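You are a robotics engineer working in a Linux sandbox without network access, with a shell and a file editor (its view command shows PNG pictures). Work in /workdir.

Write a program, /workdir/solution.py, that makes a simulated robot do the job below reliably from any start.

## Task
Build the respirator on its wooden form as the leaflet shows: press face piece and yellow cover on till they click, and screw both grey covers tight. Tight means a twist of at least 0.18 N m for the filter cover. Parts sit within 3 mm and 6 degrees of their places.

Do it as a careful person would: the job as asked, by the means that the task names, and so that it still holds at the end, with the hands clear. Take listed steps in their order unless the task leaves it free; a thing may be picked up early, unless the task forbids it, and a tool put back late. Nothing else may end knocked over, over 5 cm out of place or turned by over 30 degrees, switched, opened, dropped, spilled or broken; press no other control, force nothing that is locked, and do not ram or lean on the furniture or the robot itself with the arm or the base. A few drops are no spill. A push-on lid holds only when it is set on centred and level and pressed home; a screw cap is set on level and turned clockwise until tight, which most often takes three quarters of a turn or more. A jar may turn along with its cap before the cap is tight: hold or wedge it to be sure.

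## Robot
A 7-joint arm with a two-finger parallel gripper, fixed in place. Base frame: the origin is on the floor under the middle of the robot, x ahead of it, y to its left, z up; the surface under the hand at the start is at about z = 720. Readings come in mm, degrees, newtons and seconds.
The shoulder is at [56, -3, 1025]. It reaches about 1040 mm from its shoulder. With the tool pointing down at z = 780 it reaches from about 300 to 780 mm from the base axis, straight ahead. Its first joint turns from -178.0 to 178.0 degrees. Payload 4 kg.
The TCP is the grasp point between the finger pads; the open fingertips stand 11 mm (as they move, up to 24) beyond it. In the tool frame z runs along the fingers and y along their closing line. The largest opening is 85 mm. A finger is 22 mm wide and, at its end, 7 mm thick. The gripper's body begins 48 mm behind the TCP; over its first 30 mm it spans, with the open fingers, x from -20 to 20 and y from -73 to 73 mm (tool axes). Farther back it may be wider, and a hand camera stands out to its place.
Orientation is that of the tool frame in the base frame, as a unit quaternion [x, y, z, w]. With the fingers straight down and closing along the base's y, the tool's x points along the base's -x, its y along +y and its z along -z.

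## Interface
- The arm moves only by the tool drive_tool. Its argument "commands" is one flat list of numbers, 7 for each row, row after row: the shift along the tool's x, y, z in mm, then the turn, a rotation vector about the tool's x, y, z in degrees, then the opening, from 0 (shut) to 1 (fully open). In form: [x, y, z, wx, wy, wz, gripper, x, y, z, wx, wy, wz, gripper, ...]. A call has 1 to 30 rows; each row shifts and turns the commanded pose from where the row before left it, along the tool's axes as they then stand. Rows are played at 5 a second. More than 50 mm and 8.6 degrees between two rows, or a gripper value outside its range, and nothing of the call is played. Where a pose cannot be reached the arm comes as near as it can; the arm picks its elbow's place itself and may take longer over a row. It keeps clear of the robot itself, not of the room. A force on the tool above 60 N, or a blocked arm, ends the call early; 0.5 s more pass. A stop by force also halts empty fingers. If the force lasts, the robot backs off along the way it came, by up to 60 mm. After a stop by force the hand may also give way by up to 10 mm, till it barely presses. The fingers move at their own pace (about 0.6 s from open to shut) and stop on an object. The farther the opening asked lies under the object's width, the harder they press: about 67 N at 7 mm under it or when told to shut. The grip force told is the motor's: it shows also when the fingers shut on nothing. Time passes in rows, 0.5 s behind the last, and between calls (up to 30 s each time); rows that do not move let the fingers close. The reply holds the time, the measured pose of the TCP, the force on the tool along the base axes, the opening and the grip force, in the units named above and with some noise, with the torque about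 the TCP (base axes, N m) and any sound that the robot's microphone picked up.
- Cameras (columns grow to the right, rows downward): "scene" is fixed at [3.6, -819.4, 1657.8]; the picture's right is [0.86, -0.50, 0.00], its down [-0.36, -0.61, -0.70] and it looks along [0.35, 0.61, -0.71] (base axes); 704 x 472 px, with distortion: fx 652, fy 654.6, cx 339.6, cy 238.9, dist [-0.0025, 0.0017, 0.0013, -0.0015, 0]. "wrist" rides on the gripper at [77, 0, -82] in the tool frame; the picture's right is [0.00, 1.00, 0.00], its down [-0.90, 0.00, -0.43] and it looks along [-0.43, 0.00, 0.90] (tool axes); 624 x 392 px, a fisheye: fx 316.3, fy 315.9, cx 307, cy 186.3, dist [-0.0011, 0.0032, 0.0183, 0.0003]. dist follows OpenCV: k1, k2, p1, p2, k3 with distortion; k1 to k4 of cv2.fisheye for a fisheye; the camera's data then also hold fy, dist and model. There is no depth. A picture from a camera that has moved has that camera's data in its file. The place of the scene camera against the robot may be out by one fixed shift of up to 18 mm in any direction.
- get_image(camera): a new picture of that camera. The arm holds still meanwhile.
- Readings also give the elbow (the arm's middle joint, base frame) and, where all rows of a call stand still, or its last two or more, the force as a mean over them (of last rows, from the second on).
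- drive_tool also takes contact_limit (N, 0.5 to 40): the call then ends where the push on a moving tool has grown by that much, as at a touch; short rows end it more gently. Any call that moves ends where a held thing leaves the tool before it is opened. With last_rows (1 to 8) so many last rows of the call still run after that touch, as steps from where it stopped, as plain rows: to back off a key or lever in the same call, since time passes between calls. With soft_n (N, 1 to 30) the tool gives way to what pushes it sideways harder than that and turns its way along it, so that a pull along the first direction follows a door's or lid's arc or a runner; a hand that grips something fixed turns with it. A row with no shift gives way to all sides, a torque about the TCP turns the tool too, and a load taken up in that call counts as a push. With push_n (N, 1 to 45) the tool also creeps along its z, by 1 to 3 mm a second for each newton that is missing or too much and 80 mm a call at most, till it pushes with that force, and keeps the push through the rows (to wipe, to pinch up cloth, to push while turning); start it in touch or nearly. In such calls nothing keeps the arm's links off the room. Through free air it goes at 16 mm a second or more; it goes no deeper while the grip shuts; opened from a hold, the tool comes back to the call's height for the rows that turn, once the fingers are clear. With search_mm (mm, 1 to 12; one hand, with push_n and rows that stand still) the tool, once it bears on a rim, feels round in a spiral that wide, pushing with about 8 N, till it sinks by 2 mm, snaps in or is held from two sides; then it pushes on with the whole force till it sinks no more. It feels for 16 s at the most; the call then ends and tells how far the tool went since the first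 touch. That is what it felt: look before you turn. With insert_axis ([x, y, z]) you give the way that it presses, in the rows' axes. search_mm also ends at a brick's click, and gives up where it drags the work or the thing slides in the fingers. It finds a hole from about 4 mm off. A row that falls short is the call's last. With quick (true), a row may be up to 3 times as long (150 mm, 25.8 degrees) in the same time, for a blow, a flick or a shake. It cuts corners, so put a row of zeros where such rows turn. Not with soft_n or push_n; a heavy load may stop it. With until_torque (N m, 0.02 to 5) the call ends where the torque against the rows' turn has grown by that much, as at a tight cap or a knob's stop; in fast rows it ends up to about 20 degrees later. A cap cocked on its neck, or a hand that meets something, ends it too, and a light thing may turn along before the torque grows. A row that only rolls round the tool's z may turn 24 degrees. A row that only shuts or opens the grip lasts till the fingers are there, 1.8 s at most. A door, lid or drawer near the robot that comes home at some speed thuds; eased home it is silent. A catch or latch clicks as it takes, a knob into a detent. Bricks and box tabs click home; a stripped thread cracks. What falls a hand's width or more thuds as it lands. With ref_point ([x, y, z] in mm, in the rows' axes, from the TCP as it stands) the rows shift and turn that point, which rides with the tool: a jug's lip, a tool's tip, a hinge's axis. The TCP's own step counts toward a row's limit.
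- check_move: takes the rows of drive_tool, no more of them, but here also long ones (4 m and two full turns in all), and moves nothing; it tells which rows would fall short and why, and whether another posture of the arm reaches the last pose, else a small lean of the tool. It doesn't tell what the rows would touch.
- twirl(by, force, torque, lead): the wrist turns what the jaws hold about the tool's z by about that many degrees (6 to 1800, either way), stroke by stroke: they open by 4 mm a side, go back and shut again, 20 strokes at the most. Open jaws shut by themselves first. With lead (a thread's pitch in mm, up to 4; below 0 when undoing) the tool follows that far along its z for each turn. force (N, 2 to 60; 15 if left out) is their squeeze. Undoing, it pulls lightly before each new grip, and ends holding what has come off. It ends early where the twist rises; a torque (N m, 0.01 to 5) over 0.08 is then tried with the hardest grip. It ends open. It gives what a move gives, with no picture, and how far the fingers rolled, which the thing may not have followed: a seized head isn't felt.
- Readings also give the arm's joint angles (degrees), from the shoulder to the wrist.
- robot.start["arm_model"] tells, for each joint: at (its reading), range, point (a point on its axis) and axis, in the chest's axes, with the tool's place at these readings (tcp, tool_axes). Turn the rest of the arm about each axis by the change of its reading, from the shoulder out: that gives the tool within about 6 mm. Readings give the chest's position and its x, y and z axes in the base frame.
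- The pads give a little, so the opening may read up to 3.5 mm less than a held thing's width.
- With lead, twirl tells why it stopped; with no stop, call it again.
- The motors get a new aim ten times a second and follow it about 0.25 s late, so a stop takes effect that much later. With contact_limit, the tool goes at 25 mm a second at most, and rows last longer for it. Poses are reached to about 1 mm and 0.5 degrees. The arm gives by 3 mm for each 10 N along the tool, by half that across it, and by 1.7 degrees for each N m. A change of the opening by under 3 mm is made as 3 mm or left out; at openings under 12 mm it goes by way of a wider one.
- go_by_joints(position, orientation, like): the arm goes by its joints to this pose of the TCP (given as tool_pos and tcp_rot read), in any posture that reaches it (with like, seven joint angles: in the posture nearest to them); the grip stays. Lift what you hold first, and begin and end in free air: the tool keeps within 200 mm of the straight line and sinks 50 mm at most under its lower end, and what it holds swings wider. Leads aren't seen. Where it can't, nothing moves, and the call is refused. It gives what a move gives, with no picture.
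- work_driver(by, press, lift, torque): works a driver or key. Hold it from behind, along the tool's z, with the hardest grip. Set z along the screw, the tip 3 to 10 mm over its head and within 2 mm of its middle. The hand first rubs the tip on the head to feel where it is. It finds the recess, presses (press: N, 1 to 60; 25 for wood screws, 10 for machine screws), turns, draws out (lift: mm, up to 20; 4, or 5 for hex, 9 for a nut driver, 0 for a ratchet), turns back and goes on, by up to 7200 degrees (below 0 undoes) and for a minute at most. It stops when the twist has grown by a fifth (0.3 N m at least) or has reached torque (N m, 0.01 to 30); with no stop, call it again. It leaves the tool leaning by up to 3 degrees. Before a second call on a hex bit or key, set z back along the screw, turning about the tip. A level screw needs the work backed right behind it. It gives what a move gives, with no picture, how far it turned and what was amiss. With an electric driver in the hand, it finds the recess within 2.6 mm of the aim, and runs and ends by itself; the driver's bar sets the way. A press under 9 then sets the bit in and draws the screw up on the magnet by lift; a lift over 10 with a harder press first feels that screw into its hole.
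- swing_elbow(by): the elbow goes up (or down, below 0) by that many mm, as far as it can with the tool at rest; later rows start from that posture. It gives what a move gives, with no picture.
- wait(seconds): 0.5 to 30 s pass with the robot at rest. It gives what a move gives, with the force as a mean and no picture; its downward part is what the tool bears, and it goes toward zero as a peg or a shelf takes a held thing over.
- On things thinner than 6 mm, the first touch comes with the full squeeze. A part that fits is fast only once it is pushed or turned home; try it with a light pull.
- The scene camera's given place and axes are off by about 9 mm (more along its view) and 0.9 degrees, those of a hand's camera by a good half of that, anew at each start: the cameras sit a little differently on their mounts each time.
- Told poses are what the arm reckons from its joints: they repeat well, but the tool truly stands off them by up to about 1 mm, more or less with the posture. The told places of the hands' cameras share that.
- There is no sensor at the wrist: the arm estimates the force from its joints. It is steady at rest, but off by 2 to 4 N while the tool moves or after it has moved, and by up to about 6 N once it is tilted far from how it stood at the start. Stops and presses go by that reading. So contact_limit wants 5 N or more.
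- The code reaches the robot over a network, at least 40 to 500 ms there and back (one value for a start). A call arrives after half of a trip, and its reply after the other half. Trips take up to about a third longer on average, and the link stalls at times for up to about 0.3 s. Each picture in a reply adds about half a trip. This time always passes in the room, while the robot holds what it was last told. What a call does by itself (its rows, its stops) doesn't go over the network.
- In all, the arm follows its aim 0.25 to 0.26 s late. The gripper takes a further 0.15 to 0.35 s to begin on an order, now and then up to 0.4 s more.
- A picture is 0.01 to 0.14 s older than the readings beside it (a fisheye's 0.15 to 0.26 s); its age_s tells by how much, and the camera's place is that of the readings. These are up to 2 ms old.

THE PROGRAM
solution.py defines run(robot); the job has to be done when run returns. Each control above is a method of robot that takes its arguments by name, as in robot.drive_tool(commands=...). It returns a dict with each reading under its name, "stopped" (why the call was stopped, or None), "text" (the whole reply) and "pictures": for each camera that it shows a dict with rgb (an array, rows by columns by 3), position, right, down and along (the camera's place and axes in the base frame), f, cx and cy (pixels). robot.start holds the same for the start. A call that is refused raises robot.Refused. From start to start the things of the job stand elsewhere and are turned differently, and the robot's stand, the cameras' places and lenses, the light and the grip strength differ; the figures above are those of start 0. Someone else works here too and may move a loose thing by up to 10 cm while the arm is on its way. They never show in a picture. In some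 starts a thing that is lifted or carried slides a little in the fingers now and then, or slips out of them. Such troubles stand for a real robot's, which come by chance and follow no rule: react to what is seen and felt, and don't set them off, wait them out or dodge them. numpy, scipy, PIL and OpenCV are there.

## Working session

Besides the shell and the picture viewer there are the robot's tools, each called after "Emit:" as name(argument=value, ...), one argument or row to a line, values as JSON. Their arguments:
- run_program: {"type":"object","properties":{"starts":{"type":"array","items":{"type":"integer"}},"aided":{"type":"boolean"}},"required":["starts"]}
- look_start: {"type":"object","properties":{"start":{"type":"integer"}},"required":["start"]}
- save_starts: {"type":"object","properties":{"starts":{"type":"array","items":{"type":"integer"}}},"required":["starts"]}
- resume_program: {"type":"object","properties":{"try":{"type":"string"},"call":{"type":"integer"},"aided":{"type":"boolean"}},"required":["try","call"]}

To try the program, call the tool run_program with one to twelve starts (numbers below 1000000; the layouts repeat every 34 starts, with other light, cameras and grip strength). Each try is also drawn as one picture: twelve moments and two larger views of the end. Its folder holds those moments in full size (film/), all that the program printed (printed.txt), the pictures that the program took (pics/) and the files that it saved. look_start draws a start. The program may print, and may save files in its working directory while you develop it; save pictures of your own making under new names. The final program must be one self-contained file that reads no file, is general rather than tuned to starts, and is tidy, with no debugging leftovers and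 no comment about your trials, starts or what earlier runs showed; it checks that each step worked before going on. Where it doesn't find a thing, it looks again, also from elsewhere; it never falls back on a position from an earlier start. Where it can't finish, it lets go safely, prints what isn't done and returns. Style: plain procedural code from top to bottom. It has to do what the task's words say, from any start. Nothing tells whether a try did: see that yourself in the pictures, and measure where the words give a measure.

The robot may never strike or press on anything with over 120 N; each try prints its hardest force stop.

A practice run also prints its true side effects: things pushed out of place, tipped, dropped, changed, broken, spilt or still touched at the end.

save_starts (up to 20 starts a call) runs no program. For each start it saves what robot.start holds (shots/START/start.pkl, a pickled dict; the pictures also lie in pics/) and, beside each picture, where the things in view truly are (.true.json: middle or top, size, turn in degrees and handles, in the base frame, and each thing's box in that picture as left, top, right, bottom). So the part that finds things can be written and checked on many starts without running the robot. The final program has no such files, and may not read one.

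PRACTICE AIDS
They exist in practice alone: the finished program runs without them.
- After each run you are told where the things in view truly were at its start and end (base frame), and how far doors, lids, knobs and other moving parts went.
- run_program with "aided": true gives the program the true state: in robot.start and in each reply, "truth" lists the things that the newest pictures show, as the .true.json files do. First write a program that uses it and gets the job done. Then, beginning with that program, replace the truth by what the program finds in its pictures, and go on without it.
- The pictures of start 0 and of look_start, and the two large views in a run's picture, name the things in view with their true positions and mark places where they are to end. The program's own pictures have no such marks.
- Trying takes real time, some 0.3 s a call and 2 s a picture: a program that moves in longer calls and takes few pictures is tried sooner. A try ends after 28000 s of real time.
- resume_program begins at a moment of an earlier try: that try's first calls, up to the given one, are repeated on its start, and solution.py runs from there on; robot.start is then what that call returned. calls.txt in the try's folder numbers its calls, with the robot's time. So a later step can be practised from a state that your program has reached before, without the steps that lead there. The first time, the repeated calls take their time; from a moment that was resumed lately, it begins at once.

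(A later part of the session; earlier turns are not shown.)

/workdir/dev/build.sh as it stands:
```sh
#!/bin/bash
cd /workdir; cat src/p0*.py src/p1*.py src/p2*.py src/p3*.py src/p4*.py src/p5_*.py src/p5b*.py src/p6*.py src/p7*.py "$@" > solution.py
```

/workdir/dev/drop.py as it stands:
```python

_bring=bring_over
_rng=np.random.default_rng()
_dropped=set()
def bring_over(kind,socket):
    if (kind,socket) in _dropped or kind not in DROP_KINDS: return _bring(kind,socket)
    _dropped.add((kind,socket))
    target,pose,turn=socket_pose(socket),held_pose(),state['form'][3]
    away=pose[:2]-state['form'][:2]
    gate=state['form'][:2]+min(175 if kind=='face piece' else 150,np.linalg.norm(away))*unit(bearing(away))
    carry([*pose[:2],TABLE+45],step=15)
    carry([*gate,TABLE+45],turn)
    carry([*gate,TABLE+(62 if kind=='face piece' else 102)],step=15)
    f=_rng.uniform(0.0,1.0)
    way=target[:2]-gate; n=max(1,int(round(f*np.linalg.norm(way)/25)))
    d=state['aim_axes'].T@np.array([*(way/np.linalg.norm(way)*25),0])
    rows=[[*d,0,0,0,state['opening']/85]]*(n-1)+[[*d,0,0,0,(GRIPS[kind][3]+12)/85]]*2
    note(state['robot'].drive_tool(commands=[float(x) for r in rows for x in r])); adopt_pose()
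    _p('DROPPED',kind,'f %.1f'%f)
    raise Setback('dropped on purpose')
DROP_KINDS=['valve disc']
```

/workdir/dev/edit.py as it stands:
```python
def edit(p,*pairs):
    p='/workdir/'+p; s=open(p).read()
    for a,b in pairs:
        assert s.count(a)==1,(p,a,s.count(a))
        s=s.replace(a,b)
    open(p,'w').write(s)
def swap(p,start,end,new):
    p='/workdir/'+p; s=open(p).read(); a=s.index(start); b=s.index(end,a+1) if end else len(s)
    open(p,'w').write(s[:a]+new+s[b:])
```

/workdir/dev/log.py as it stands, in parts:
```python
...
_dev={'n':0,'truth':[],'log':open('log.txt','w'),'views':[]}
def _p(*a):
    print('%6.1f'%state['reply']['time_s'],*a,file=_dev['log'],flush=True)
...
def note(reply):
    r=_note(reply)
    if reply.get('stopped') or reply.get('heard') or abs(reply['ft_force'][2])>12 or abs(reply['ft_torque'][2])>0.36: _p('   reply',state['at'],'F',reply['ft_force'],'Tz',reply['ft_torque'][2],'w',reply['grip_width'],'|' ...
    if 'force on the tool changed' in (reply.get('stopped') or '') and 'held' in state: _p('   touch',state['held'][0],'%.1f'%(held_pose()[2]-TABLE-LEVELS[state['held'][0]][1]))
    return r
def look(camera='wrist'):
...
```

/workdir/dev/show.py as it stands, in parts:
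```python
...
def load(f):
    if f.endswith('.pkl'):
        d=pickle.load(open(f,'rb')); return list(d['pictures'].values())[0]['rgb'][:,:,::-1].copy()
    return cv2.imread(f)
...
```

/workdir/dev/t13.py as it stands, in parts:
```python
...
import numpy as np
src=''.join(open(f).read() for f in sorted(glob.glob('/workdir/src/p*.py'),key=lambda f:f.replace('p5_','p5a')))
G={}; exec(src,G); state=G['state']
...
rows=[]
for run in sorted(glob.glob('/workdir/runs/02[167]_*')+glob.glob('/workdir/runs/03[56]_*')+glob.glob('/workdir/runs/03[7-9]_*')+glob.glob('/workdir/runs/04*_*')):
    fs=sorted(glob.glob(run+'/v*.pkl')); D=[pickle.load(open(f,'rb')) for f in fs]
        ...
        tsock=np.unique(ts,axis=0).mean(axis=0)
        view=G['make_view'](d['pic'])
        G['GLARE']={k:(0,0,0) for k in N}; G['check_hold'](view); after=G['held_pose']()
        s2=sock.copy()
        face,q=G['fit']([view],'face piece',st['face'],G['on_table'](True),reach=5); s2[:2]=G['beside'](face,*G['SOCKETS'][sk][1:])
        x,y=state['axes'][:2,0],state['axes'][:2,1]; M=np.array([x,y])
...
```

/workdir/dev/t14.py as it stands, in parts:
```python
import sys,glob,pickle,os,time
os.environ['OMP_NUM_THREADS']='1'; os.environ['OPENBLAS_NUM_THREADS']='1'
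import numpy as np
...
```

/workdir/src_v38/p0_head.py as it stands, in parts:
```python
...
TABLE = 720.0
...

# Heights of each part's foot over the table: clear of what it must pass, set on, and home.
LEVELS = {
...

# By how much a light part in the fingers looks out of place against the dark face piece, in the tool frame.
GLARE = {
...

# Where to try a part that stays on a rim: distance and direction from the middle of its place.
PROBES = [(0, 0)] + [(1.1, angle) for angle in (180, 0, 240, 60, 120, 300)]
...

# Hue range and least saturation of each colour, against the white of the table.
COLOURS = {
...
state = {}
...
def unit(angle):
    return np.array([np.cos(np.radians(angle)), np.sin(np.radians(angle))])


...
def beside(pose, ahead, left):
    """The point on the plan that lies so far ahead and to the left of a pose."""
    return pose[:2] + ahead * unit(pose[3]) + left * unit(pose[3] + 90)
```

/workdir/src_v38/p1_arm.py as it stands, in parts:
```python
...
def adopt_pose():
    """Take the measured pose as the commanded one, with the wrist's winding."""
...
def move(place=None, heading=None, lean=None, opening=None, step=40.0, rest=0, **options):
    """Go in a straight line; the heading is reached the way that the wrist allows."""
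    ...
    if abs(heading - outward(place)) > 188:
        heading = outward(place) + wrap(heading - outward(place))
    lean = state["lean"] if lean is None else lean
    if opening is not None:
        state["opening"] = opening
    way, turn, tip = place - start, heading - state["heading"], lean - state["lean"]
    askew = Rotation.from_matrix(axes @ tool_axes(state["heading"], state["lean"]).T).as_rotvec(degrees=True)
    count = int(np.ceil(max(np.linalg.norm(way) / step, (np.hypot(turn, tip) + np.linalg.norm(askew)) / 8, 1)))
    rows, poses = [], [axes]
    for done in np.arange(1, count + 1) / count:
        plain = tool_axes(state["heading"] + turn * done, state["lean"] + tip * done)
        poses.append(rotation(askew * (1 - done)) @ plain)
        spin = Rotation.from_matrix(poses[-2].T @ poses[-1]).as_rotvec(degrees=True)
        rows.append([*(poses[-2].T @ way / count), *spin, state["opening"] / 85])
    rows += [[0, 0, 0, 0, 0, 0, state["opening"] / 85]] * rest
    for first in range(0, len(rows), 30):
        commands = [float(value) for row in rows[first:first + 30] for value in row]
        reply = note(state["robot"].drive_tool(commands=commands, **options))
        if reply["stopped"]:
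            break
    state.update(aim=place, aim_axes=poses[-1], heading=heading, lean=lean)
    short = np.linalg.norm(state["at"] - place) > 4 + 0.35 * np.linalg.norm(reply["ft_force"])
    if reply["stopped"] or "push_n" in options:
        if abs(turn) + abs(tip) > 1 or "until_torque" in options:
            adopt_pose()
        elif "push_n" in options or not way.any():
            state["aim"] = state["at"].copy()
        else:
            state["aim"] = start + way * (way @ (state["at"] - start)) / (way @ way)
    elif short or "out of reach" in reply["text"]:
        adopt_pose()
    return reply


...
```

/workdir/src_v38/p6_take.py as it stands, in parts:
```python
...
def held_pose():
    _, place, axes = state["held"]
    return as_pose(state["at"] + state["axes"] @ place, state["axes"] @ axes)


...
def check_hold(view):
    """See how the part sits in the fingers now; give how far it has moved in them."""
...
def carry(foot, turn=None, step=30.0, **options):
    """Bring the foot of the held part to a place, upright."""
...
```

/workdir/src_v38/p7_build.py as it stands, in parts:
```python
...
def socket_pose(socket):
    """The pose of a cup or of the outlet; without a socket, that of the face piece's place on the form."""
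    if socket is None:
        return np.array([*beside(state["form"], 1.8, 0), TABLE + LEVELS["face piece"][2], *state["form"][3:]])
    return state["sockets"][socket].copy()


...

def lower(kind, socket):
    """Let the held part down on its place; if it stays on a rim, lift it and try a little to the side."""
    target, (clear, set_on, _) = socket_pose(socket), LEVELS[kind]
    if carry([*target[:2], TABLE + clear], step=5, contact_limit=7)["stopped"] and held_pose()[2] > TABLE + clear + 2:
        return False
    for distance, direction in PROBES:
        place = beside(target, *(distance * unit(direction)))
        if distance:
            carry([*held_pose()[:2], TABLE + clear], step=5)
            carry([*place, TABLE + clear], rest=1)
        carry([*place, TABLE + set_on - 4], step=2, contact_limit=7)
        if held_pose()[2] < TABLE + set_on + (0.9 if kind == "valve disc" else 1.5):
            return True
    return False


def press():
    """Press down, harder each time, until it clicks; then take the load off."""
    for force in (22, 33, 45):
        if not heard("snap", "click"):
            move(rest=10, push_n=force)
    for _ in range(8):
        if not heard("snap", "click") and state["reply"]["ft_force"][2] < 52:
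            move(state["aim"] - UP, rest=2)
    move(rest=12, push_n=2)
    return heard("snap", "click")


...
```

```bash
cd /workdir; grep -n "LEVELS\[" src/*.py | grep -v "\]\[[12]\]"; python3 - <<'E'
import sys; sys.path.insert(0,'dev')
from edit import *
swap('src/p0_head.py',"# Heights of each part's foot","# By how much a light",'''# Heights of each part's foot over the table: at the rim of its place, set on, and home.
LEVELS = {
    "face piece": (46, 14.5, 13), "valve disc": (63.7, 59.3, 59.3), "filter": (74.3, 63, 63),
    "grey cover": (74.3, 70.7, 64.3), "yellow cover": (66.8, 60.5, 59),
}

''')
swap('src/p0_head.py',"# Where to try a part","# Hue range","")
swap('src/p7_build.py','def lower','def press()','''def enters(place, rim):
    """Dip the held part just under a rim, and tell whether the hand followed freely."""
    lags = []
    for height in (rim + 1.5, rim - 2.2):
        carry([*place, TABLE + height], step=2, rest=2)
        lags.append(state["at"][2] - state["aim"][2])
    return lags[1] - lags[0] < 0.55


def lower(kind, socket):
    """Let the held part down on its place; if it stays on the rim, lift it and try on along a spiral."""
    target, (rim, set_on, _), jams = socket_pose(socket), LEVELS[kind], 0
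    if carry([*target[:2], TABLE + rim + 5], step=5, contact_limit=7)["stopped"] and held_pose()[2] > TABLE + rim + 7:
        return False
    for probe in range(30):
        place = beside(target, *(0.45 * np.sqrt(probe + 1) * (probe > 0) * unit(42.5 + 137.5 * probe)))
        if probe:
            carry([*held_pose()[:2], TABLE + rim + 3], step=5)
        if enters(place, rim):
            carry([*place, TABLE + set_on - 4], step=2, contact_limit=7)
            if held_pose()[2] < TABLE + set_on + (0.9 if kind == "valve disc" else 1.5):
                return True
            jams += 1
            if jams == 4:
                break
    return False


''')
s=open('dev/log.py').read()
s+='''
def enters(place, rim):
    lags = []
    for height in (rim + 1.5, rim - 2.2):
        carry([*place, TABLE + height], step=2, rest=2)
        lags.append(state["at"][2] - state["aim"][2])
    _p('   probe',state['held'][0],'%.2f %.2f'%(lags[0],lags[1]-lags[0]),held_pose()[:2]-place,state['reply']['ft_force'])
    return lags[1] - lags[0] < 0.55
'''
open('dev/log.py','w').write(s)
E
cat > dev/res2.py <<'E'

def run(robot):
    state.clear()
    state.update(robot=robot, heard=[],opening=44,popped=False)
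    note(robot.start)
    state.update({k:v for k,v in pickle.load(open('/workdir/runs/039_start51/v035.pkl','rb'))['st'].items() if v is not None})
    state.update(width=47.5,give=2.5)
    adopt_pose()
    def T(tag):
        v=look(); t=min([t for t in _dev['truth'] if 'pleated' in t['name']],key=lambda t:np.linalg.norm(np.array(t['centre'])-state['at']))
        print(tag,state['at'],state['reply']['ft_force'],state['reply']['ft_torque'],state['reply']['grip_width'],t['centre'],t['foot_top_z'],t['tilt']); return v
    print(check_hold(T('start')),held_pose())
    target=socket_pose(0); print(target)
    carry([*target[:2],TABLE+80],step=5,rest=1)
    for left in np.arange(-1.5,1.6,0.5):
        row=[]
        for ahead in np.arange(-1.5,1.6,0.5):
            carry([*held_pose()[:2], TABLE + 74.3 + 3], step=5)
            row.append('O' if enters(beside(target,ahead,left),74.3) else '.')
        print(left,''.join(row))
    carry([*held_pose()[:2], TABLE + 74.3 + 3], step=5); T('after')
    print(lower('filter',0)); T('end')
E
dev/build.sh dev/log.py dev/res2.py
```

```text
src/p7_build.py:46:    target, (clear, set_on, _) = socket_pose(socket), LEVELS[kind]
```

Emit:
resume_program(
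  try="039_start51",
  call=149,
  aided=true,
)

```text
start 51: the program ran to its end; ended at 405 s after 168 calls; force stops 0; side effects: rp filter0 is still touched; picture: runs/041_start51/film.png
truly, at the start (base frame, mm): valve disc middle [427.0, 228.0, 729.0], turned 76.0 degrees; valve disc middle [401.0, 577.0, 729.0], turned -7.0 degrees; valve disc middle [416.0, 309.0, 729.0], turned 174.0 degrees; pleated filter middle [622.0, 177.0, 731.0], turned -133.0 degrees; pleated filter middle [579.0, 112.0, 731.0], turned 74.0 degrees; respirator face piece middle [286.0, 495.0, 751.0], turned 16.0 degrees; filter cover middle [527.0, 544.0, 732.0], turned 165.0 degrees; filter cover middle [730.0, 216.0, 732.0], turned -107.0 degrees; outlet cover middle [493.0, 128.0, 731.0], turned 152.0 degrees
truly, at the end (base frame, mm): valve disc middle [605.0, 331.0, 788.0], turned 88.0 degrees; valve disc middle [538.0, 326.0, 788.0], turned -22.0 degrees; valve disc middle [543.0, 393.0, 788.0], turned 180.0 degrees; pleated filter middle [542.0, 392.0, 803.0], turned -102.0 degrees; pleated filter middle [579.0, 112.0, 731.0], turned 74.0 degrees; respirator face piece middle [572.0, 360.0, 764.0], turned -45.0 degrees; filter cover middle [527.0, 544.0, 732.0], turned 165.0 degrees; filter cover middle [730.0, 216.0, 732.0], turned -107.0 degrees; outlet cover middle [493.0, 128.0, 731.0], turned 152.0 degrees; respirator leaflet middle [797.0, 542.0, 853.0], turned -50.0 degrees; glove pack middle [806.0, 57.0, 739.0], turned 44.0 degrees
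start [541.9 391.6 856.2] [0.8, 1.7, 2.0] [-0.2, 0.04, -0.04] 47.7 [543.0, 392.0, 833.0] [822.0, 844.0] 0
0.8255796712461765 [542.3 391.4 821.5  27.5   0.6  -0.6]
[542.4 391.1 733.   45.8   0.    0. ]
-1.5 .......
-1.0 ...OO.O
-0.5 OOOO...
0.0 OOOOOOO
0.5 OO.OOOO
1.0 OOOOOOO
1.5 .....OO
after [542.1 393.1 832.4] [1.5, -1.4, 0.7] [0.18, 0.25, -0.11] 47.7 [543.0, 393.0, 809.0] [796.0, 823.0] 5
False
end [542.2 392.7 825.3] [1.6, 3.3, 1.7] [-0.12, -0.11, -0.02] 47.1 [542.0, 392.0, 803.0] [785.0, 820.0] 12
```

```bash
cd /workdir; grep "probe\|touch" runs/041_start51/log.txt | cut -c1-100
```

```text
 210.9    probe filter 0.16 2.40 [ 0.9 -0.2] [2.8, 2.4, 5.3]
 214.6    probe filter 0.86 1.60 [ 0.3 -0.4] [-1.2, 1.1, 4.6]
 218.1    probe filter 0.76 1.80 [ 0.8 -0.3] [-1.2, 0.1, 4.3]
 221.6    probe filter 0.76 1.70 [ 0.6 -0.6] [-1.3, -0.7, 4.7]
 225.1    probe filter 0.16 2.00 [0.5 0.2] [-0.9, 0.4, 5.7]
 228.6    probe filter 1.16 1.30 [ 1.1 -0.1] [0.9, 0.9, 6.5]
 232.1    probe filter 1.26 1.20 [ 0.7 -0.5] [1.3, 1.9, 5.8]
 235.8    probe filter 1.26 0.90 [0.6 0.2] [1.6, 2.1, 5.3]
 239.3    probe filter 1.36 1.00 [ 0.4 -0.3] [-0.6, 1.0, 3.3]
 242.8    probe filter 1.16 0.70 [0.6 0.6] [0.4, -0.1, 1.9]
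 246.3    probe filter 1.56 0.30 [-0.1 -0.2] [0.4, 0.5, 2.9]
 249.8    probe filter 1.66 -0.00 [0.5 0.1] [1.8, 1.8, 2.5]
 253.3    probe filter 1.36 1.00 [ 0.6 -0.2] [1.3, 0.0, 3.2]
 256.8    probe filter 1.76 0.30 [0.8 0.7] [0.8, -0.4, 2.8]
 260.7    probe filter 1.96 -0.30 [0.6 0.5] [1.8, -0.1, 2.5]
 264.2    probe filter 1.86 0.10 [0.6 0.1] [0.7, -0.8, 1.4]
 267.8    probe filter 2.36 -0.50 [0.5 0.1] [0.9, 1.8, 2.0]
 271.5    probe filter 2.36 -0.40 [ 0.5 -0.2] [-0.1, 1.3, 2.0]
 275.0    probe filter 1.56 0.90 [ 0.  -0.3] [0.0, 1.1, 2.4]
 278.6    probe filter 1.86 0.60 [0.7 0.1] [0.6, -0.8, 1.9]
 282.1    probe filter 2.06 0.70 [1.1 0.1] [1.8, 0.0, 2.3]
 286.0    probe filter 2.86 -0.60 [ 1. -0.] [1.8, -0.4, 2.6]
 289.6    probe filter 2.56 0.20 [ 0.7 -0.4] [0.7, 1.2, 1.2]
 293.1    probe filter 2.86 -0.10 [ 0.6 -0.4] [1.6, 0.5, 3.8]
 296.5    probe filter 3.16 -0.20 [ 0.7 -0.2] [1.3, 0.6, 1.3]
 300.1    probe filter 3.16 -0.70 [ 0.8 -0.3] [1.6, 0.3, 0.3]
 303.6    probe filter 3.06 -0.20 [ 1.  -0.2] [-0.1, -0.3, 0.2]
 307.1    probe filter 3.26 -0.10 [0.9 0.1] [2.1, -0.4, 2.8]
 311.0    probe filter 3.46 -0.10 [ 1.3 -0.2] [1.1, 0.4, 1.4]
 314.5    probe filter 3.06 0.40 [ 1.1 -0.2] [1.7, 2.7, 1.5]
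 318.0    probe filter 3.06 0.80 [ 1.  -0.4] [-0.3, 1.9, 1.5]
 321.5    probe filter 3.36 0.30 [ 1.  -0.2] [0.9, 1.2, 3.7]
 325.0    probe filter 3.96 -0.10 [ 0.8 -0.3] [1.0, -0.2, 4.0]
 328.6    probe filter 3.86 -0.20 [0.8 0.4] [-0.6, -0.6, 2.5]
 332.1    probe filter 3.76 -0.20 [1.1 0.2] [2.3, 1.8, 2.3]
 336.2    probe filter 3.56 0.10 [0.6 0.5] [2.1, -0.5, 3.1]
 339.7    probe filter 4.06 -0.20 [0.8 0.3] [1.9, 0.0, 0.5]
 343.2    probe filter 4.16 -0.00 [ 0.6 -0. ] [0.4, 0.9, 2.7]
 346.8    probe filter 3.86 0.20 [1.1 0.2] [0.7, 1.5, 3.9]
 350.3    probe filter 3.96 0.40 [ 0.8 -0.2] [1.5, 0.3, 1.1]
 353.8    probe filter 4.46 0.10 [0.9 0. ] [1.1, 0.9, 2.8]
 357.9    probe filter 0.26 -0.50 [-0.2 -0.4] [0.2, 2.4, 1.6]
 361.7    probe filter -0.14 1.70 [ 0.2 -0.1] [1.3, 1.5, 4.9]
 365.2    probe filter -0.44 1.70 [ 0.2 -0.2] [0.7, 0.6, 3.9]
 368.7    probe filter -0.24 1.10 [ 0.3 -0.4] [1.4, 0.5, 3.3]
 372.1    probe filter -0.44 0.80 [0.6 0.1] [-0.5, 0.8, 1.9]
 375.7    probe filter -0.64 1.20 [-0.3 -0.4] [2.2, 0.6, 2.6]
 379.2    probe filter 0.06 0.50 [-0.6 -0.5] [1.9, 0.4, 2.9]
 382.8    probe filter 0.16 -0.00 [-0.1 -0.5] [-0.3, -1.0, 2.0]
 387.4    probe filter 0.36 0.50 [-0.   0.2] [1.3, 0.1, 1.1]
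 389.1    touch filter 6.6
 392.8    probe filter 0.76 -0.30 [-0.5  0. ] [1.7, 1.5, 1.5]
 394.2    touch filter 9.0
 397.9    probe filter 0.56 -0.10 [-0.2  0.4] [1.8, -0.5, 1.0]
 399.4    touch filter 9.3
 403.1    probe filter -0.04 -0.00 [-0.2  0.5] [1.4, 2.0, 2.3]
 404.8    touch filter 7.6
```

```bash
cd /workdir; cat > dev/res2.py <<'E'

def run(robot):
    state.clear()
    state.update(robot=robot, heard=[],opening=44,popped=False)
    note(robot.start)
    g=44/85
    def go(row,n):
        a,R=state['at'].copy(),state['axes'].copy()
        note(robot.drive_tool(commands=[float(x) for x in (list(row)+[g])*n+[0,0,0,0,0,0,g]*2]))
        print(row,n,np.round((state['at']-a)@R,2).tolist(),np.round(Rotation.from_matrix(R.T@state['axes']).as_rotvec(degrees=True),2).tolist())
    go([0,0,-1,0,0,0],10)
    go([0,0,-0.04,0,0,0],28)
    go([0,0,-0.14,0,0,0],28)
    go([0,0,-0.16,0,0,0],28)
    go([0.04,0.14,0,0,0,0],28)
    go([0,0,0,0,0,0.04],28)
    go([0,0,0,0,0,0.14],28)
    go([0,0,0,0.04,0,0],28)
    a=state['at'].copy()
    for k in range(8):
        for r,n in (([0,0,-2.6,0,0,0],2),([0,0,1.5,0,0,0],1),([0,0,1.85,0,0,0],2)):
            note(robot.drive_tool(commands=[float(x) for x in (list(r)+[g])*n+[0,0,0,0,0,0,g]*2]))
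            print(np.round(state['at']-a,1).tolist(),end=' ')
        print()
    state['form']=np.zeros(6); state['mount']=0
E
dev/build.sh dev/log.py dev/res2.py
```

```text
(no output)
```

Emit:
resume_program(
  try="039_start51",
  call=149,
  aided=true,
)

```text
start 51: the program ran to its end; ended at 286 s after 32 calls; force stops 0; side effects: rp filter0 is still touched; picture: runs/042_start51/film.png
truly, at the start (base frame, mm): valve disc middle [427.0, 228.0, 729.0], turned 76.0 degrees; valve disc middle [401.0, 577.0, 729.0], turned -7.0 degrees; valve disc middle [416.0, 309.0, 729.0], turned 174.0 degrees; pleated filter middle [622.0, 177.0, 731.0], turned -133.0 degrees; pleated filter middle [579.0, 112.0, 731.0], turned 74.0 degrees; respirator face piece middle [286.0, 495.0, 751.0], turned 16.0 degrees; filter cover middle [527.0, 544.0, 732.0], turned 165.0 degrees; filter cover middle [730.0, 216.0, 732.0], turned -107.0 degrees; outlet cover middle [493.0, 128.0, 731.0], turned 152.0 degrees
truly, at the end (base frame, mm): valve disc middle [605.0, 331.0, 788.0], turned 88.0 degrees; valve disc middle [538.0, 326.0, 788.0], turned -22.0 degrees; valve disc middle [543.0, 393.0, 788.0], turned 180.0 degrees; pleated filter middle [545.0, 390.0, 850.0], turned -108.0 degrees; pleated filter middle [579.0, 112.0, 731.0], turned 74.0 degrees; respirator face piece middle [572.0, 360.0, 764.0], turned -45.0 degrees; filter cover middle [527.0, 544.0, 732.0], turned 165.0 degrees; filter cover middle [730.0, 216.0, 732.0], turned -107.0 degrees; outlet cover middle [493.0, 128.0, 731.0], turned 152.0 degrees; respirator leaflet middle [797.0, 542.0, 853.0], turned -50.0 degrees; glove pack middle [806.0, 57.0, 739.0],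 turned 44.0 degrees
[0, 0, -1, 0, 0, 0] 10 [-0.28, -0.0, -10.7] [-0.04, 0.11, -0.0]
[0, 0, -0.04, 0, 0, 0] 28 [-0.07, 0.07, 0.2] [0.0, 0.0, 0.0]
[0, 0, -0.14, 0, 0, 0] 28 [-0.14, 0.14, -3.1] [0.0, 0.0, 0.0]
[0, 0, -0.16, 0, 0, 0] 28 [0.22, -0.07, -4.9] [0.0, 0.0, 0.0]
[0.04, 0.14, 0, 0, 0, 0] 28 [-0.15, 2.4, 0.1] [0.0, 0.0, 0.0]
[0, 0, 0, 0, 0, 0.04] 28 [0.0, 0.0, 0.0] [-0.0, -0.0, 1.08]
[0, 0, 0, 0, 0, 0.14] 28 [0.28, -0.0, 0.2] [-0.0, -0.0, 3.92]
[0, 0, 0, 0.04, 0, 0] 28 [0.11, 0.49, -0.6] [1.13, -0.08, 0.0]
[-0.1, -0.1, 4.7] [-0.3, -0.2, 3.7] [0.0, 0.1, -0.3] 
[-0.1, -0.3, 4.6] [0.1, 0.1, 3.5] [0.0, 0.0, -0.2] 
[-0.2, -0.4, 4.7] [-0.2, -0.2, 3.1] [-0.1, 0.1, -0.6] 
[-0.3, -0.1, 4.5] [-0.2, -0.1, 3.1] [0.2, -0.1, -0.9] 
[0.0, 0.0, 4.9] [-0.1, -0.2, 3.4] [0.2, 0.0, -0.6] 
[-0.1, -0.2, 3.9] [0.0, -0.3, 2.7] [0.2, -0.2, -0.7] 
[0.0, -0.2, 4.0] [0.1, 0.0, 2.9] [0.5, 0.0, -1.0] 
[0.2, -0.2, 3.8] [-0.1, -0.1, 2.4] [0.4, 0.0, -1.2]
```

```bash
cd /workdir; python3 - <<'E'
import sys; sys.path.insert(0,'dev')
from edit import *
edit('src/p1_arm.py',("    rows, poses = [], [axes]\n","    rows, poses, reached = [], [axes], start\n"),
('''        rows.append([*(poses[-2].T @ way / count), *spin, state["opening"] / 85])
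''','''        shift = np.round((start + way * done - reached) @ poses[-2], 1)  # the arm takes whole tenths of a mm
        reached = reached + poses[-2] @ shift
        rows.append([*shift, *spin, state["opening"] / 85])
'''),
("state.update(aim=place, aim_axes=poses[-1]","state.update(aim=reached, aim_axes=poses[-1]"),
('''elif "push_n" in options or not way.any():''','''elif "push_n" in options or np.linalg.norm(way) < 0.5:'''))
E
cat > dev/res2.py <<'E'

def run(robot):
    state.clear()
    state.update(robot=robot, heard=[],opening=44,popped=False)
    note(robot.start)
    state.update({k:v for k,v in pickle.load(open('/workdir/runs/039_start51/v035.pkl','rb'))['st'].items() if v is not None})
    state.update(width=47.5,give=2.5)
    adopt_pose()
    def T(tag):
        v=look(); t=min([t for t in _dev['truth'] if 'pleated' in t['name']],key=lambda t:np.linalg.norm(np.array(t['centre'])-state['at']))
        print(tag,state['at'],state['reply']['ft_force'],state['reply']['ft_torque'],state['reply']['grip_width'],t['centre'],t['foot_top_z'],t['tilt']); return v
    print(check_hold(T('start')),held_pose())
    target=socket_pose(0); print(target)
    carry([*target[:2],TABLE+80],step=5,rest=1)
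    for left in np.arange(-1.5,1.6,0.5):
        row=[]
        for ahead in np.arange(-1.5,1.6,0.5):
            carry([*held_pose()[:2], TABLE + 74.3 + 3], step=5)
            row.append('O' if enters(beside(target,ahead,left),74.3) else '.')
        print(left,''.join(row))
        carry([*held_pose()[:2], TABLE + 74.3 + 3], step=5); T('after')
    print(lower('filter',0)); T('end')
E
dev/build.sh dev/log.py dev/res2.py
```

```text
(no output)
```

Emit:
resume_program(
  try="039_start51",
  call=149,
  aided=true,
)

```text
start 51: the program ran to its end; ended at 427 s after 195 calls; force stops 0; side effects: rp filter0 is still touched; picture: runs/043_start51/film.png
truly, at the start (base frame, mm): valve disc middle [427.0, 228.0, 729.0], turned 76.0 degrees; valve disc middle [401.0, 577.0, 729.0], turned -7.0 degrees; valve disc middle [416.0, 309.0, 729.0], turned 174.0 degrees; pleated filter middle [622.0, 177.0, 731.0], turned -133.0 degrees; pleated filter middle [579.0, 112.0, 731.0], turned 74.0 degrees; respirator face piece middle [286.0, 495.0, 751.0], turned 16.0 degrees; filter cover middle [527.0, 544.0, 732.0], turned 165.0 degrees; filter cover middle [730.0, 216.0, 732.0], turned -107.0 degrees; outlet cover middle [493.0, 128.0, 731.0], turned 152.0 degrees
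truly, at the end (base frame, mm): valve disc middle [605.0, 331.0, 788.0], turned 88.0 degrees; valve disc middle [538.0, 326.0, 788.0], turned -22.0 degrees; valve disc middle [543.0, 393.0, 788.0], turned -178.0 degrees; pleated filter middle [543.0, 392.0, 803.0], turned -102.0 degrees; pleated filter middle [579.0, 112.0, 731.0], turned 74.0 degrees; respirator face piece middle [572.0, 360.0, 764.0], turned -45.0 degrees; filter cover middle [527.0, 544.0, 732.0], turned 165.0 degrees; filter cover middle [730.0, 216.0, 732.0], turned -107.0 degrees; outlet cover middle [493.0, 128.0, 731.0], turned 152.0 degrees; respirator leaflet middle [797.0, 542.0, 853.0], turned -50.0 degrees; glove pack middle [806.0, 57.0, 739.0], turned 44.0 degrees
start [541.9 391.6 856.2] [0.8, 1.7, 2.0] [-0.2, 0.04, -0.04] 47.7 [543.0, 392.0, 833.0] [822.0, 844.0] 0
0.8255796712461765 [542.3 391.4 821.5  27.5   0.6  -0.6]
[542.4 391.1 733.   45.8   0.    0. ]
-1.5 .......
after [544.  390.9 832.7] [0.0, -0.3, -1.2] [0.05, -0.04, -0.14] 47.7 [545.0, 391.0, 809.0] [798.0, 821.0] 1
-1.0 .......
after [543.2 391.3 832.3] [1.1, -0.7, 0.7] [0.07, 0.13, -0.05] 47.7 [544.0, 391.0, 809.0] [797.0, 821.0] 2
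-0.5 .......
after [542.8 391.3 831.8] [-0.9, 0.2, 0.1] [0.02, -0.13, -0.05] 47.7 [544.0, 391.0, 809.0] [796.0, 822.0] 4
0.0 ..OOOO.
after [543.6 391.7 832.6] [1.1, -0.5, 1.6] [0.08, 0.1, -0.16] 47.7 [544.0, 391.0, 810.0] [796.0, 823.0] 5
0.5 ..OOO.O
after [542.7 391.8 832.4] [-0.1, 0.0, 1.1] [0.08, 0.0, -0.2] 47.7 [543.0, 392.0, 809.0] [796.0, 823.0] 6
1.0 OOOOOOO
after [542.9 392.8 832.3] [0.8, 0.8, 0.7] [-0.1, 0.08, -0.25] 47.7 [543.0, 393.0, 809.0] [795.0, 823.0] 6
1.5 ..OOOOO
after [542.2 393.  832.3] [-0.2, 0.2, 0.9] [0.0, -0.09, -0.11] 47.7 [543.0, 393.0, 809.0] [795.0, 824.0] 7
False
end [542.5 392.9 824.8] [1.6, 0.6, 2.6] [-0.04, 0.17, -0.09] 47.7 [543.0, 392.0, 803.0] [785.0, 820.0] 13
```

```bash
cd /workdir; grep "probe\|touch" runs/043_start51/log.txt | cut -c18-100
```

```text
ilter 0.70 2.00 [ 0.  -0.1] [1.0, 2.7, 6.7]
ilter 0.30 2.20 [-0.1 -0.2] [-0.8, 1.8, 4.0]
ilter 0.40 2.10 [ 0.2 -0.2] [-1.8, -0.2, 3.3]
ilter 0.20 2.30 [-0.1 -0.5] [-0.2, -0.2, 5.7]
ilter 0.20 2.10 [-0.2 -0.4] [-0.7, 0.4, 4.8]
ilter 0.10 1.70 [-0.6  0.3] [0.6, 3.4, 5.0]
ilter 0.70 1.80 [ 0.1 -0.5] [1.2, -0.2, 5.0]
ilter -0.00 2.30 [ 0.4 -0.4] [-1.0, -0.3, 4.5]
ilter 0.30 1.90 [ 0.1 -0.4] [0.1, 0.2, 5.0]
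ilter 0.30 1.80 [-0.  -0.7] [0.8, 1.2, 5.7]
ilter -0.00 2.10 [ 0.6 -0.6] [-1.2, 0.3, 6.4]
ilter 0.20 1.10 [0.  0.5] [1.2, 1.9, 5.4]
ilter 0.30 1.00 [-0.5  0.1] [0.4, 1.5, 3.7]
ilter 0.30 1.30 [-0. -0.] [0.3, 1.9, 6.5]
ilter 0.70 1.20 [ 0.  -0.3] [0.6, 0.4, 4.4]
ilter -0.20 1.90 [ 0.1 -0.5] [-0.8, 0.0, 6.0]
ilter 0.20 1.30 [ 0.1 -0.7] [0.6, -0.6, 5.3]
ilter 0.50 1.10 [ 0.1 -0.8] [0.4, -1.8, 5.3]
ilter 0.20 0.60 [ 0. -0.] [1.7, -0.8, 5.5]
ilter 0.40 0.60 [-0.1 -0. ] [0.6, 1.6, 6.2]
ilter 0.50 0.60 [-0.3 -0.4] [-1.2, 1.2, 5.1]
ilter 0.40 1.00 [-0. -0.] [1.6, 0.6, 5.5]
ilter 0.60 0.60 [ 0.2 -0.4] [0.6, -0.2, 3.8]
ilter 0.60 0.10 [-0.  -0.1] [-0.9, 1.3, 2.7]
ilter 0.40 0.50 [-0.2 -0.6] [0.9, 1.3, 1.9]
ilter 0.20 0.40 [ 0.1 -0.1] [1.1, -0.4, 1.0]
ilter 0.10 0.40 [-0.3 -0.5] [2.0, 0.7, -0.1]
ilter 0.10 1.10 [ 0.3 -0.3] [0.3, 0.8, 4.4]
ilter -0.00 1.30 [ 0.3 -0. ] [1.8, 2.6, 3.0]
ilter 0.10 0.60 [ 0.2 -0.2] [-0.8, 0.7, 4.1]
ilter 0.20 0.10 [ 0.4 -0.3] [1.1, 1.1, 3.9]
ilter 0.60 -0.20 [ 0.2 -0.4] [-0.2, -0.4, 3.6]
ilter 0.50 -0.40 [-0.2  0.1] [-0.2, -1.7, 1.1]
ilter -0.40 0.70 [-0.1  0.1] [1.7, -0.2, 2.7]
ilter -0.20 0.10 [-0.2 -0.4] [0.6, 0.8, 3.5]
ilter 0.50 0.40 [ 0.5 -0.1] [3.0, 1.0, 1.8]
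ilter 0.60 -0.00 [0.5 0.3] [0.3, 0.5, 3.1]
ilter -0.10 0.50 [ 0.3 -0.4] [0.8, 0.9, 4.8]
ilter 0.10 0.20 [ 0.1 -0.5] [1.3, 1.2, 1.5]
ilter 0.20 0.10 [-0.4 -0.1] [1.1, 0.5, 3.1]
ilter 0.20 0.40 [-0.3 -0.3] [0.0, 1.6, 2.6]
ilter 0.20 -0.30 [ 0.3 -0.5] [0.1, 3.3, 3.7]
ilter 0.30 0.60 [ 0.8 -0.5] [2.2, 1.3, 1.2]
ilter -0.00 0.90 [0.4 0.3] [2.2, 0.3, 1.3]
ilter 0.10 0.30 [ 0.6 -0.2] [2.0, 0.1, 2.7]
ilter 0.70 -0.30 [ 0.1 -0. ] [1.6, 1.5, 2.0]
ilter 0.10 0.10 [-0.  -0.3] [0.7, 0.6, 3.5]
ilter 0.50 -0.30 [-0.3 -0.7] [0.8, -1.2, 2.2]
ilter 0.30 -0.40 [ 0.1 -0.4] [0.4, 1.6, 0.9]
ilter -0.50 0.90 [ 0.1 -0.5] [0.7, 1.0, 4.2]
ilter -0.10 0.70 [-0.2 -0.3] [0.6, 2.1, 2.6]
ilter 0.20 0.60 [ 0.1 -0. ] [0.3, 1.2, 2.8]
ilter -0.00 0.10 [ 0.2 -0.4] [-0.3, 2.7, 4.7]
ilter 7.3
ilter 0.70 -0.10 [-0.1  0.2] [0.4, 2.5, 3.0]
ilter 9.3
ilter -0.80 0.70 [ 0.  -0.1] [-0.4, 0.3, 1.9]
ilter -0.10 0.20 [ 0.2 -0.5] [0.3, 1.1, 1.9]
ilter 8.7
ilter 0.30 1.00 [ 0.  -0.2] [0.2, 1.1, 4.7]
ilter 0.30 0.00 [-0.1 -0.6] [2.3, 1.2, 1.2]
ilter 7.1
```

```bash
cd /workdir; python3 - <<'E'
s=open('/workdir/dev/res2.py').read()
s=s.replace("    adopt_pose()\n","    adopt_pose()\n    print(move(opening=0,rest=5)['text'])\n")
open('/workdir/dev/res2.py','w').write(s)
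E
dev/build.sh dev/log.py dev/res2.py
```

```text
(no output)
```

Emit:
resume_program(
  try="039_start51",
  call=149,
  aided=true,
)

```text
start 51: the program ran to its end; ended at 414 s after 184 calls; force stops 0; side effects: rp filter0 is still touched; picture: runs/044_start51/film.png
truly, at the start (base frame, mm): valve disc middle [427.0, 228.0, 729.0], turned 76.0 degrees; valve disc middle [401.0, 577.0, 729.0], turned -7.0 degrees; valve disc middle [416.0, 309.0, 729.0], turned 174.0 degrees; pleated filter middle [622.0, 177.0, 731.0], turned -133.0 degrees; pleated filter middle [579.0, 112.0, 731.0], turned 74.0 degrees; respirator face piece middle [286.0, 495.0, 751.0], turned 16.0 degrees; filter cover middle [527.0, 544.0, 732.0], turned 165.0 degrees; filter cover middle [730.0, 216.0, 732.0], turned -107.0 degrees; outlet cover middle [493.0, 128.0, 731.0], turned 152.0 degrees
truly, at the end (base frame, mm): valve disc middle [605.0, 331.0, 788.0], turned 88.0 degrees; valve disc middle [538.0, 326.0, 788.0], turned -22.0 degrees; valve disc middle [543.0, 393.0, 788.0], turned 180.0 degrees; pleated filter middle [543.0, 393.0, 795.0], turned -102.0 degrees; pleated filter middle [579.0, 112.0, 731.0], turned 74.0 degrees; respirator face piece middle [572.0, 360.0, 764.0], turned -45.0 degrees; filter cover middle [527.0, 544.0, 732.0], turned 165.0 degrees; filter cover middle [730.0, 216.0, 732.0], turned -107.0 degrees; outlet cover middle [493.0, 128.0, 731.0], turned 152.0 degrees; respirator leaflet middle [797.0, 542.0, 853.0], turned -50.0 degrees; glove pack middle [806.0, 57.0, 739.0], turned 44.0 degrees
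time_s: 207.6
tool_pos: [542.1, 391.5, 856.3]
tcp_rot: [0.924, 0.384, 0.001, 0.0]
ft_force: [0.7, 1.8, 2.0]
mean force: [0.77, 1.82, 2.05]
ft_torque: [-0.21, 0.04, -0.03]
grip_width: 47.1
finger_force: 54.1
joint angles: [38.7, 51.7, -0.5, 60.8, 0.4, 67.5, 5.9]
elbow: [321.0, 202.1, 1285.9]
joints allow a turn about the tool's z of: [210.0, -190.0]
chest position: [0.0, -0.1, 1024.7]
chest axes: [[1.0, 0.0, 0.0], [0.0, 1.0, 0.0], [0.0, 0.0, 1.0]]
start [542.1 391.5 856.3] [0.7, 1.8, 2.0] [-0.21, 0.04, -0.03] 47.1 [543.0, 391.0, 833.0] [822.0, 844.0] 0
0.6625378362664988 [542.3 391.1 821.7  27.5   0.5  -0.6]
[542.4 391.1 733.   45.8   0.    0. ]
-1.5 .......
after [544.  391.6 832.1] [1.3, 2.2, 0.3] [-0.32, 0.15, -0.1] 47.1 [545.0, 392.0, 809.0] [798.0, 820.0] 0
-1.0 .......
after [543.6 391.5 832.2] [0.2, -2.2, 0.8] [0.36, -0.04, -0.13] 47.1 [544.0, 392.0, 809.0] [797.0, 820.0] 1
-0.5 .......
after [542.9 392.  832. ] [0.0, -0.4, 1.4] [0.09, 0.06, -0.15] 47.1 [544.0, 392.0, 809.0] [797.0, 820.0] 1
0.0 .......
after [543.9 392.1 832.5] [1.3, 2.8, -0.4] [-0.31, 0.19, -0.08] 47.1 [544.0, 392.0, 809.0] [797.0, 821.0] 2
0.5 .....OO
after [542.7 392.9 831.8] [0.5, -1.4, -0.1] [0.39, 0.02, -0.13] 47.1 [543.0, 393.0, 809.0] [797.0, 821.0] 2
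1.0 ..OOOOO
after [542.3 393.1 832.6] [2.6, -0.1, -1.6] [-0.04, 0.34, -0.2] 47.1 [543.0, 393.0, 810.0] [797.0, 822.0] 2
1.5 ...OO.O
after [542.4 393.5 832.1] [1.7, 1.9, 0.1] [-0.22, 0.27, -0.18] 47.1 [543.0, 393.0, 809.0] [797.0, 822.0] 3
True
end [542.8 392.6 818.2] [-0.4, 1.0, 1.4] [0.05, -0.08, 0.07] 47.1 [543.0, 393.0, 795.0] [783.0, 808.0] 3
```

```bash
cd /workdir; grep "probe\|touch" runs/044_start51/log.txt | awk '{printf "%s ",$5; if(NR%7==0) print ""}'; grep "probe\|touch" runs/044_start51/log.txt | tail -n +50 | cut -c1-100
```

```text
2.90 2.80 2.80 2.30 2.00 2.30 2.10 
2.30 2.70 2.00 3.00 2.10 1.00 2.30 
1.90 2.00 2.00 1.70 1.50 1.10 0.70 
2.30 2.00 2.30 1.90 0.90 0.70 0.70 
1.50 1.80 1.60 1.50 0.90 0.30 -0.00 
1.80 1.60 0.10 0.50 0.20 -0.10 0.10 
1.30 2.10 1.40 0.30 0.20 0.70 0.30 
1.20 0.80 0.90 0.70 1.50 0.10  
 393.3    probe filter -0.20 1.20 [0.3 0. ] [0.8, 1.6, 5.5]
 396.8    probe filter 0.60 0.80 [-0.1 -0. ] [-0.3, 1.8, 3.3]
 400.5    probe filter 0.10 0.90 [-0.2  0.2] [0.0, 2.1, 2.8]
 404.2    probe filter 0.10 0.70 [0.1 0.1] [-0.5, 0.6, 2.2]
 407.9    probe filter -0.00 1.50 [-0.1  0.1] [0.5, 2.6, 3.9]
 411.6    probe filter 0.50 0.10 [-0.   0.1] [0.1, 1.5, 1.0]
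 413.9    touch filter 0.6
```

```bash
cd /workdir; cat > dev/t15.py <<'E'
import sys,glob,pickle,os
os.environ['OMP_NUM_THREADS']='1'; os.environ['OPENBLAS_NUM_THREADS']='1'
import numpy as np
from multiprocessing import Pool
src=''.join(open(f).read() for f in sorted(glob.glob('/workdir/src/p*.py'),key=lambda f:f.replace('p5_','p5a')))
G={}; exec(src,G); state=G['state']; G['cv2'].setNumThreads(1)
N={"valve disc":"valve disc","filter":"pleated filter","grey cover":"filter cover","yellow cover":"outlet cover","face piece":"respirator face piece"}
G['GLARE']={k:(0,0,0) for k in N}
def use(d):
    state.clear(); state.update(d['st']); state['at'],state['axes'],w=d['hand']; state['reply']={'grip_width':w}
    return G['make_view'](d['pic'])
def job(run):
    rows=[]
    fs=sorted(glob.glob(run+'/v*.pkl')); D=[pickle.load(open(f,'rb')) for f in fs]
    if not D or not D[-1]['truth']: return rows
    est={}
    for sk in range(3):
        I=[i for i,d in enumerate(D) if len(d['st']['built'] or [])==sk+1 and not d['st'].get('held') and abs(d['hand'][0][2]-842)<1.5 and d['hand'][2]>83 and d['st']['sockets'] and np.linalg.norm(d['hand'][0][:2]-d['st']['sockets'][sk][:2])<58]
        if len(I)<2 or I[-1]!=I[-2]+1: continue
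        views=[use(D[i]) for i in I[-2:]]
        s=state['sockets'][sk].copy(); e={'now':s[:2],'face':G['beside'](state['face'],*G['SOCKETS'][sk][1:])}
        k=G['SOCKETS'][sk][0]
        e['cup2']=G['fit'](views,k,s,G['on_table'](),reach=5)[0][:2]
        e['cupA']=G['fit'](views[:1],k,s,G['on_table'](),reach=5)[0][:2]
        e['cupB']=G['fit'](views[1:],k,s,G['on_table'](),reach=5)[0][:2]
        e['cup2z']=G['fit'](views,k,s,np.diag([5,5,2,0,0,0])[:3],reach=5)[0][:2]
        e['face2']=G['beside'](G['fit'](views,'face piece',state['face'],G['on_table'](True),reach=5)[0],*G['SOCKETS'][sk][1:])
        e['mean']=(e['now']+e['cup2']+e['face'])/3
        e['now+cup2']=(e['now']+e['cup2'])/2
        est[sk]=e
    for d in D:
        st=d['st']
        if not st.get('held') or not st['sockets'] : continue
        kind=st['held'][0]
        if kind in('face piece','valve disc'): continue
        view=use(d); before=G['held_pose']()
        T=[t for t in d['truth'] if t['name']==N[kind] and np.linalg.norm(np.array(t['centre'][:2])-before[:2])<15 and t['centre'][2]>815]
        sk=min(st['sockets'],key=lambda k:np.linalg.norm(st['sockets'][k][:2]-before[:2]))
        if not T or sk not in est: continue
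        sock=st['sockets'][sk]
        ts=[t['centre'][:2] for e in D for t in e['truth'] if t['name'] in N.values() and 'face' not in t['name'] and 785<t['centre'][2]<798 and t['tilt']<2 and np.linalg.norm(np.array(t['centre'][:2])-sock[:2])<3]
        if not ts: continue
        tsock=np.unique(ts,axis=0).mean(axis=0)
        G['check_hold'](view); after=G['held_pose']()
        M=np.array([state['axes'][:2,0],state['axes'][:2,1]]); tp=np.array(T[0]['centre'][:2])
        rows.append((kind,run,sk,M@(tp-before[:2]),M@(tp-after[:2]),{k:M@(tsock-v) for k,v in est[sk].items()}))
    return rows
runs=sorted(glob.glob('/workdir/runs/02[167]_*')+glob.glob('/workdir/runs/03[569]_*')+glob.glob('/workdir/runs/04[5-9]_*'))
with Pool(2) as p: rows=sum(p.map(job,runs),[])
pickle.dump(rows,open('/workdir/dev/t15.pkl','wb'))
print(len(rows))
for part in ('after','before','both'):
  for name in rows[0][5]:
    out=[];med=[]
    for kind in ('filter','grey cover','yellow cover'):
        a=np.array([{'after':r[4],'before':r[3],'both':(r[3]+r[4])/2}[part]-r[5][name] for r in rows if r[0]==kind]); m=np.median(a,axis=0); med.append(m.round(2).tolist()); out.append(a-m)
    a=np.concatenate(out); a=a[np.abs(a).max(axis=1)<2.5]
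    print(part,'%-9s'%name,len(a),'rms',a.std(axis=0).round(2),med)
E
time python3 dev/t15.py
```

```text
162
after now       161 rms [0.53 0.55] [[-1.25, -0.15], [-0.81, -0.26], [-1.07, 0.25]]
after face      161 rms [0.56 0.55] [[-1.16, -0.13], [-0.79, -0.11], [-1.1, 0.18]]
after cup2      161 rms [0.46 0.49] [[-1.34, -0.17], [-0.85, -0.09], [-1.52, 0.19]]
after cupA      161 rms [0.57 0.48] [[-1.51, -0.11], [-1.02, -0.05], [-1.25, 0.3]]
after cupB      161 rms [0.48 0.52] [[-1.35, -0.17], [-0.77, -0.04], [-1.65, 0.15]]
after cup2z     161 rms [0.49 0.48] [[-0.92, -0.12], [-0.39, -0.04], [-1.73, 0.19]]
after face2     161 rms [0.47 0.52] [[-1.33, -0.15], [-0.85, -0.16], [-1.08, 0.27]]
after mean      161 rms [0.48 0.47] [[-1.3, -0.15], [-0.8, -0.09], [-1.23, 0.28]]
after now+cup2  161 rms [0.46 0.46] [[-1.35, -0.09], [-0.83, -0.11], [-1.34, 0.32]]
before now       162 rms [0.61 0.69] [[0.03, 0.23], [0.1, 0.18], [-0.12, 0.46]]
before face      162 rms [0.63 0.67] [[0.1, 0.14], [0.11, 0.19], [0.04, 0.38]]
before cup2      162 rms [0.55 0.6 ] [[-0.1, 0.21], [0.05, 0.34], [-0.48, 0.47]]
before cupA      162 rms [0.62 0.61] [[-0.24, 0.26], [-0.15, 0.37], [-0.2, 0.58]]
before cupB      162 rms [0.58 0.62] [[-0.06, 0.23], [0.1, 0.32], [-0.69, 0.39]]
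before cup2z     162 rms [0.64 0.6 ] [[0.32, 0.26], [0.4, 0.29], [-0.74, 0.5]]
before face2     162 rms [0.55 0.63] [[-0.04, 0.18], [0.04, 0.24], [0.06, 0.5]]
before mean      162 rms [0.56 0.6 ] [[0.03, 0.19], [0.07, 0.23], [-0.22, 0.42]]
before now+cup2  162 rms [0.55 0.59] [[0.04, 0.19], [0.06, 0.23], [-0.28, 0.46]]
both now       162 rms [0.55 0.59] [[-0.62, 0.04], [-0.33, -0.1], [-0.6, 0.34]]
both face      162 rms [0.59 0.57] [[-0.51, 0.02], [-0.3, 0.07], [-0.62, 0.3]]
both cup2      162 rms [0.49 0.5 ] [[-0.71, 0.05], [-0.4, 0.1], [-0.95, 0.39]]
both cupA      162 rms [0.58 0.5 ] [[-0.78, 0.07], [-0.59, 0.12], [-0.79, 0.46]]
both cupB      162 rms [0.52 0.53] [[-0.7, 0.04], [-0.31, 0.11], [-1.16, 0.26]]
both cup2z     162 rms [0.56 0.5 ] [[-0.32, 0.06], [0.04, 0.11], [-1.12, 0.36]]
both face2     162 rms [0.49 0.53] [[-0.68, -0.0], [-0.39, -0.0], [-0.53, 0.4]]
both mean      162 rms [0.51 0.49] [[-0.66, -0.0], [-0.36, 0.09], [-0.67, 0.32]]
both now+cup2  162 rms [0.49 0.48] [[-0.71, 0.03], [-0.37, 0.07], [-0.74, 0.33]]
real	0m33.028s
user	0m52.068s
sys	0m3.916s
```

```bash
cd /workdir; grep -n "GRIPS\|shut" src/*.py dev/log.py dev/drop.py | cut -c1-170
```

```text
src/p0_head.py:75:# Opening to come with, height of the fingertips over the foot, opening to shut to, width held, opening to let go.
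src/p0_head.py:76:GRIPS = {
src/p5_find.py:116:            state["parts"] = {kind: find_parts(views, kind, state["form"], 600) for kind in GRIPS}
src/p6_take.py:58:    _, tips, _, width, _ = GRIPS[kind]
src/p6_take.py:74:                gap = min(clearance(place - back * axes[:, 2], axes, GRIPS[kind][0], columns) for back in (0, 25))
src/p6_take.py:102:    views, opening = [], GRIPS[kind][0]
src/p6_take.py:129:def grip(kind, pose, place, heading, shut, width, give=2.5):
src/p6_take.py:130:    """Go down around a part, shut the fingers and note how it is held."""
src/p6_take.py:136:    move(opening=shut, rest=4)
src/p6_take.py:139:        raise Setback(f"the fingers did not shut on the {kind}")
src/p6_take.py:253:        grip(kind, pose, grip_place(kind, pose, heading, state["lean"]), heading, *GRIPS[kind][2:4])
src/p6_take.py:266:    opening to come with, the opening to shut to and the width held.
src/p6_take.py:269:    opening, _, shut, width, _ = GRIPS[kind]
src/p6_take.py:274:        return [("across", pose[:3] + 12 * axis, (6, 3, 0, -3), opening, shut, width)]
src/p6_take.py:276:        return [("along", pose[:3] + 14 * axis, (6, 3), opening, shut, width)]
src/p6_take.py:294:    opening to come with, the opening to shut to and the width held. Grips that were tried count less.
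src/p6_take.py:323:    place, heading, lean, end, opening, shut, width = plan_righting(kind, pose, obstacles(views, kind, pose), tried)
src/p6_take.py:331:    grip(kind, pose, place, heading, shut, width, give=10 if kind == "face piece" else 3)
src/p6_take.py:351:    if state.pop("held", None) or state["opening"] < GRIPS[kind][4]:
src/p6_take.py:352:        move(opening=max(GRIPS[kind][4], state["reply"]["grip_width"] + 8), rest=3)
src/p7_build.py:85:    """Press the face piece home again, with the shut fingers between its cups."""
src/p7_build.py:111:    return abs(move(opening=0, rest=4)["grip_width"] - GRIPS["grey cover"][3]) < 2.5
src/p7_build.py:117:    move(opening=GRIPS["grey cover"][4], rest=3)
src/p7_build.py:131:        move(opening=GRIPS["grey cover"][4], rest=3)
src/p7_build.py:141:    travel(place + 40 * UP, state["heading"], 0, opening=GRIPS["grey cover"][0])
src/p7_build.py:186:        release(GRIPS[kind][4])
dev/drop.py:17:    rows=[[*d,0,0,0,state['opening']/85]]*(n-1)+[[*d,0,0,0,(GRIPS[kind][3]+12)/85]]*2
```

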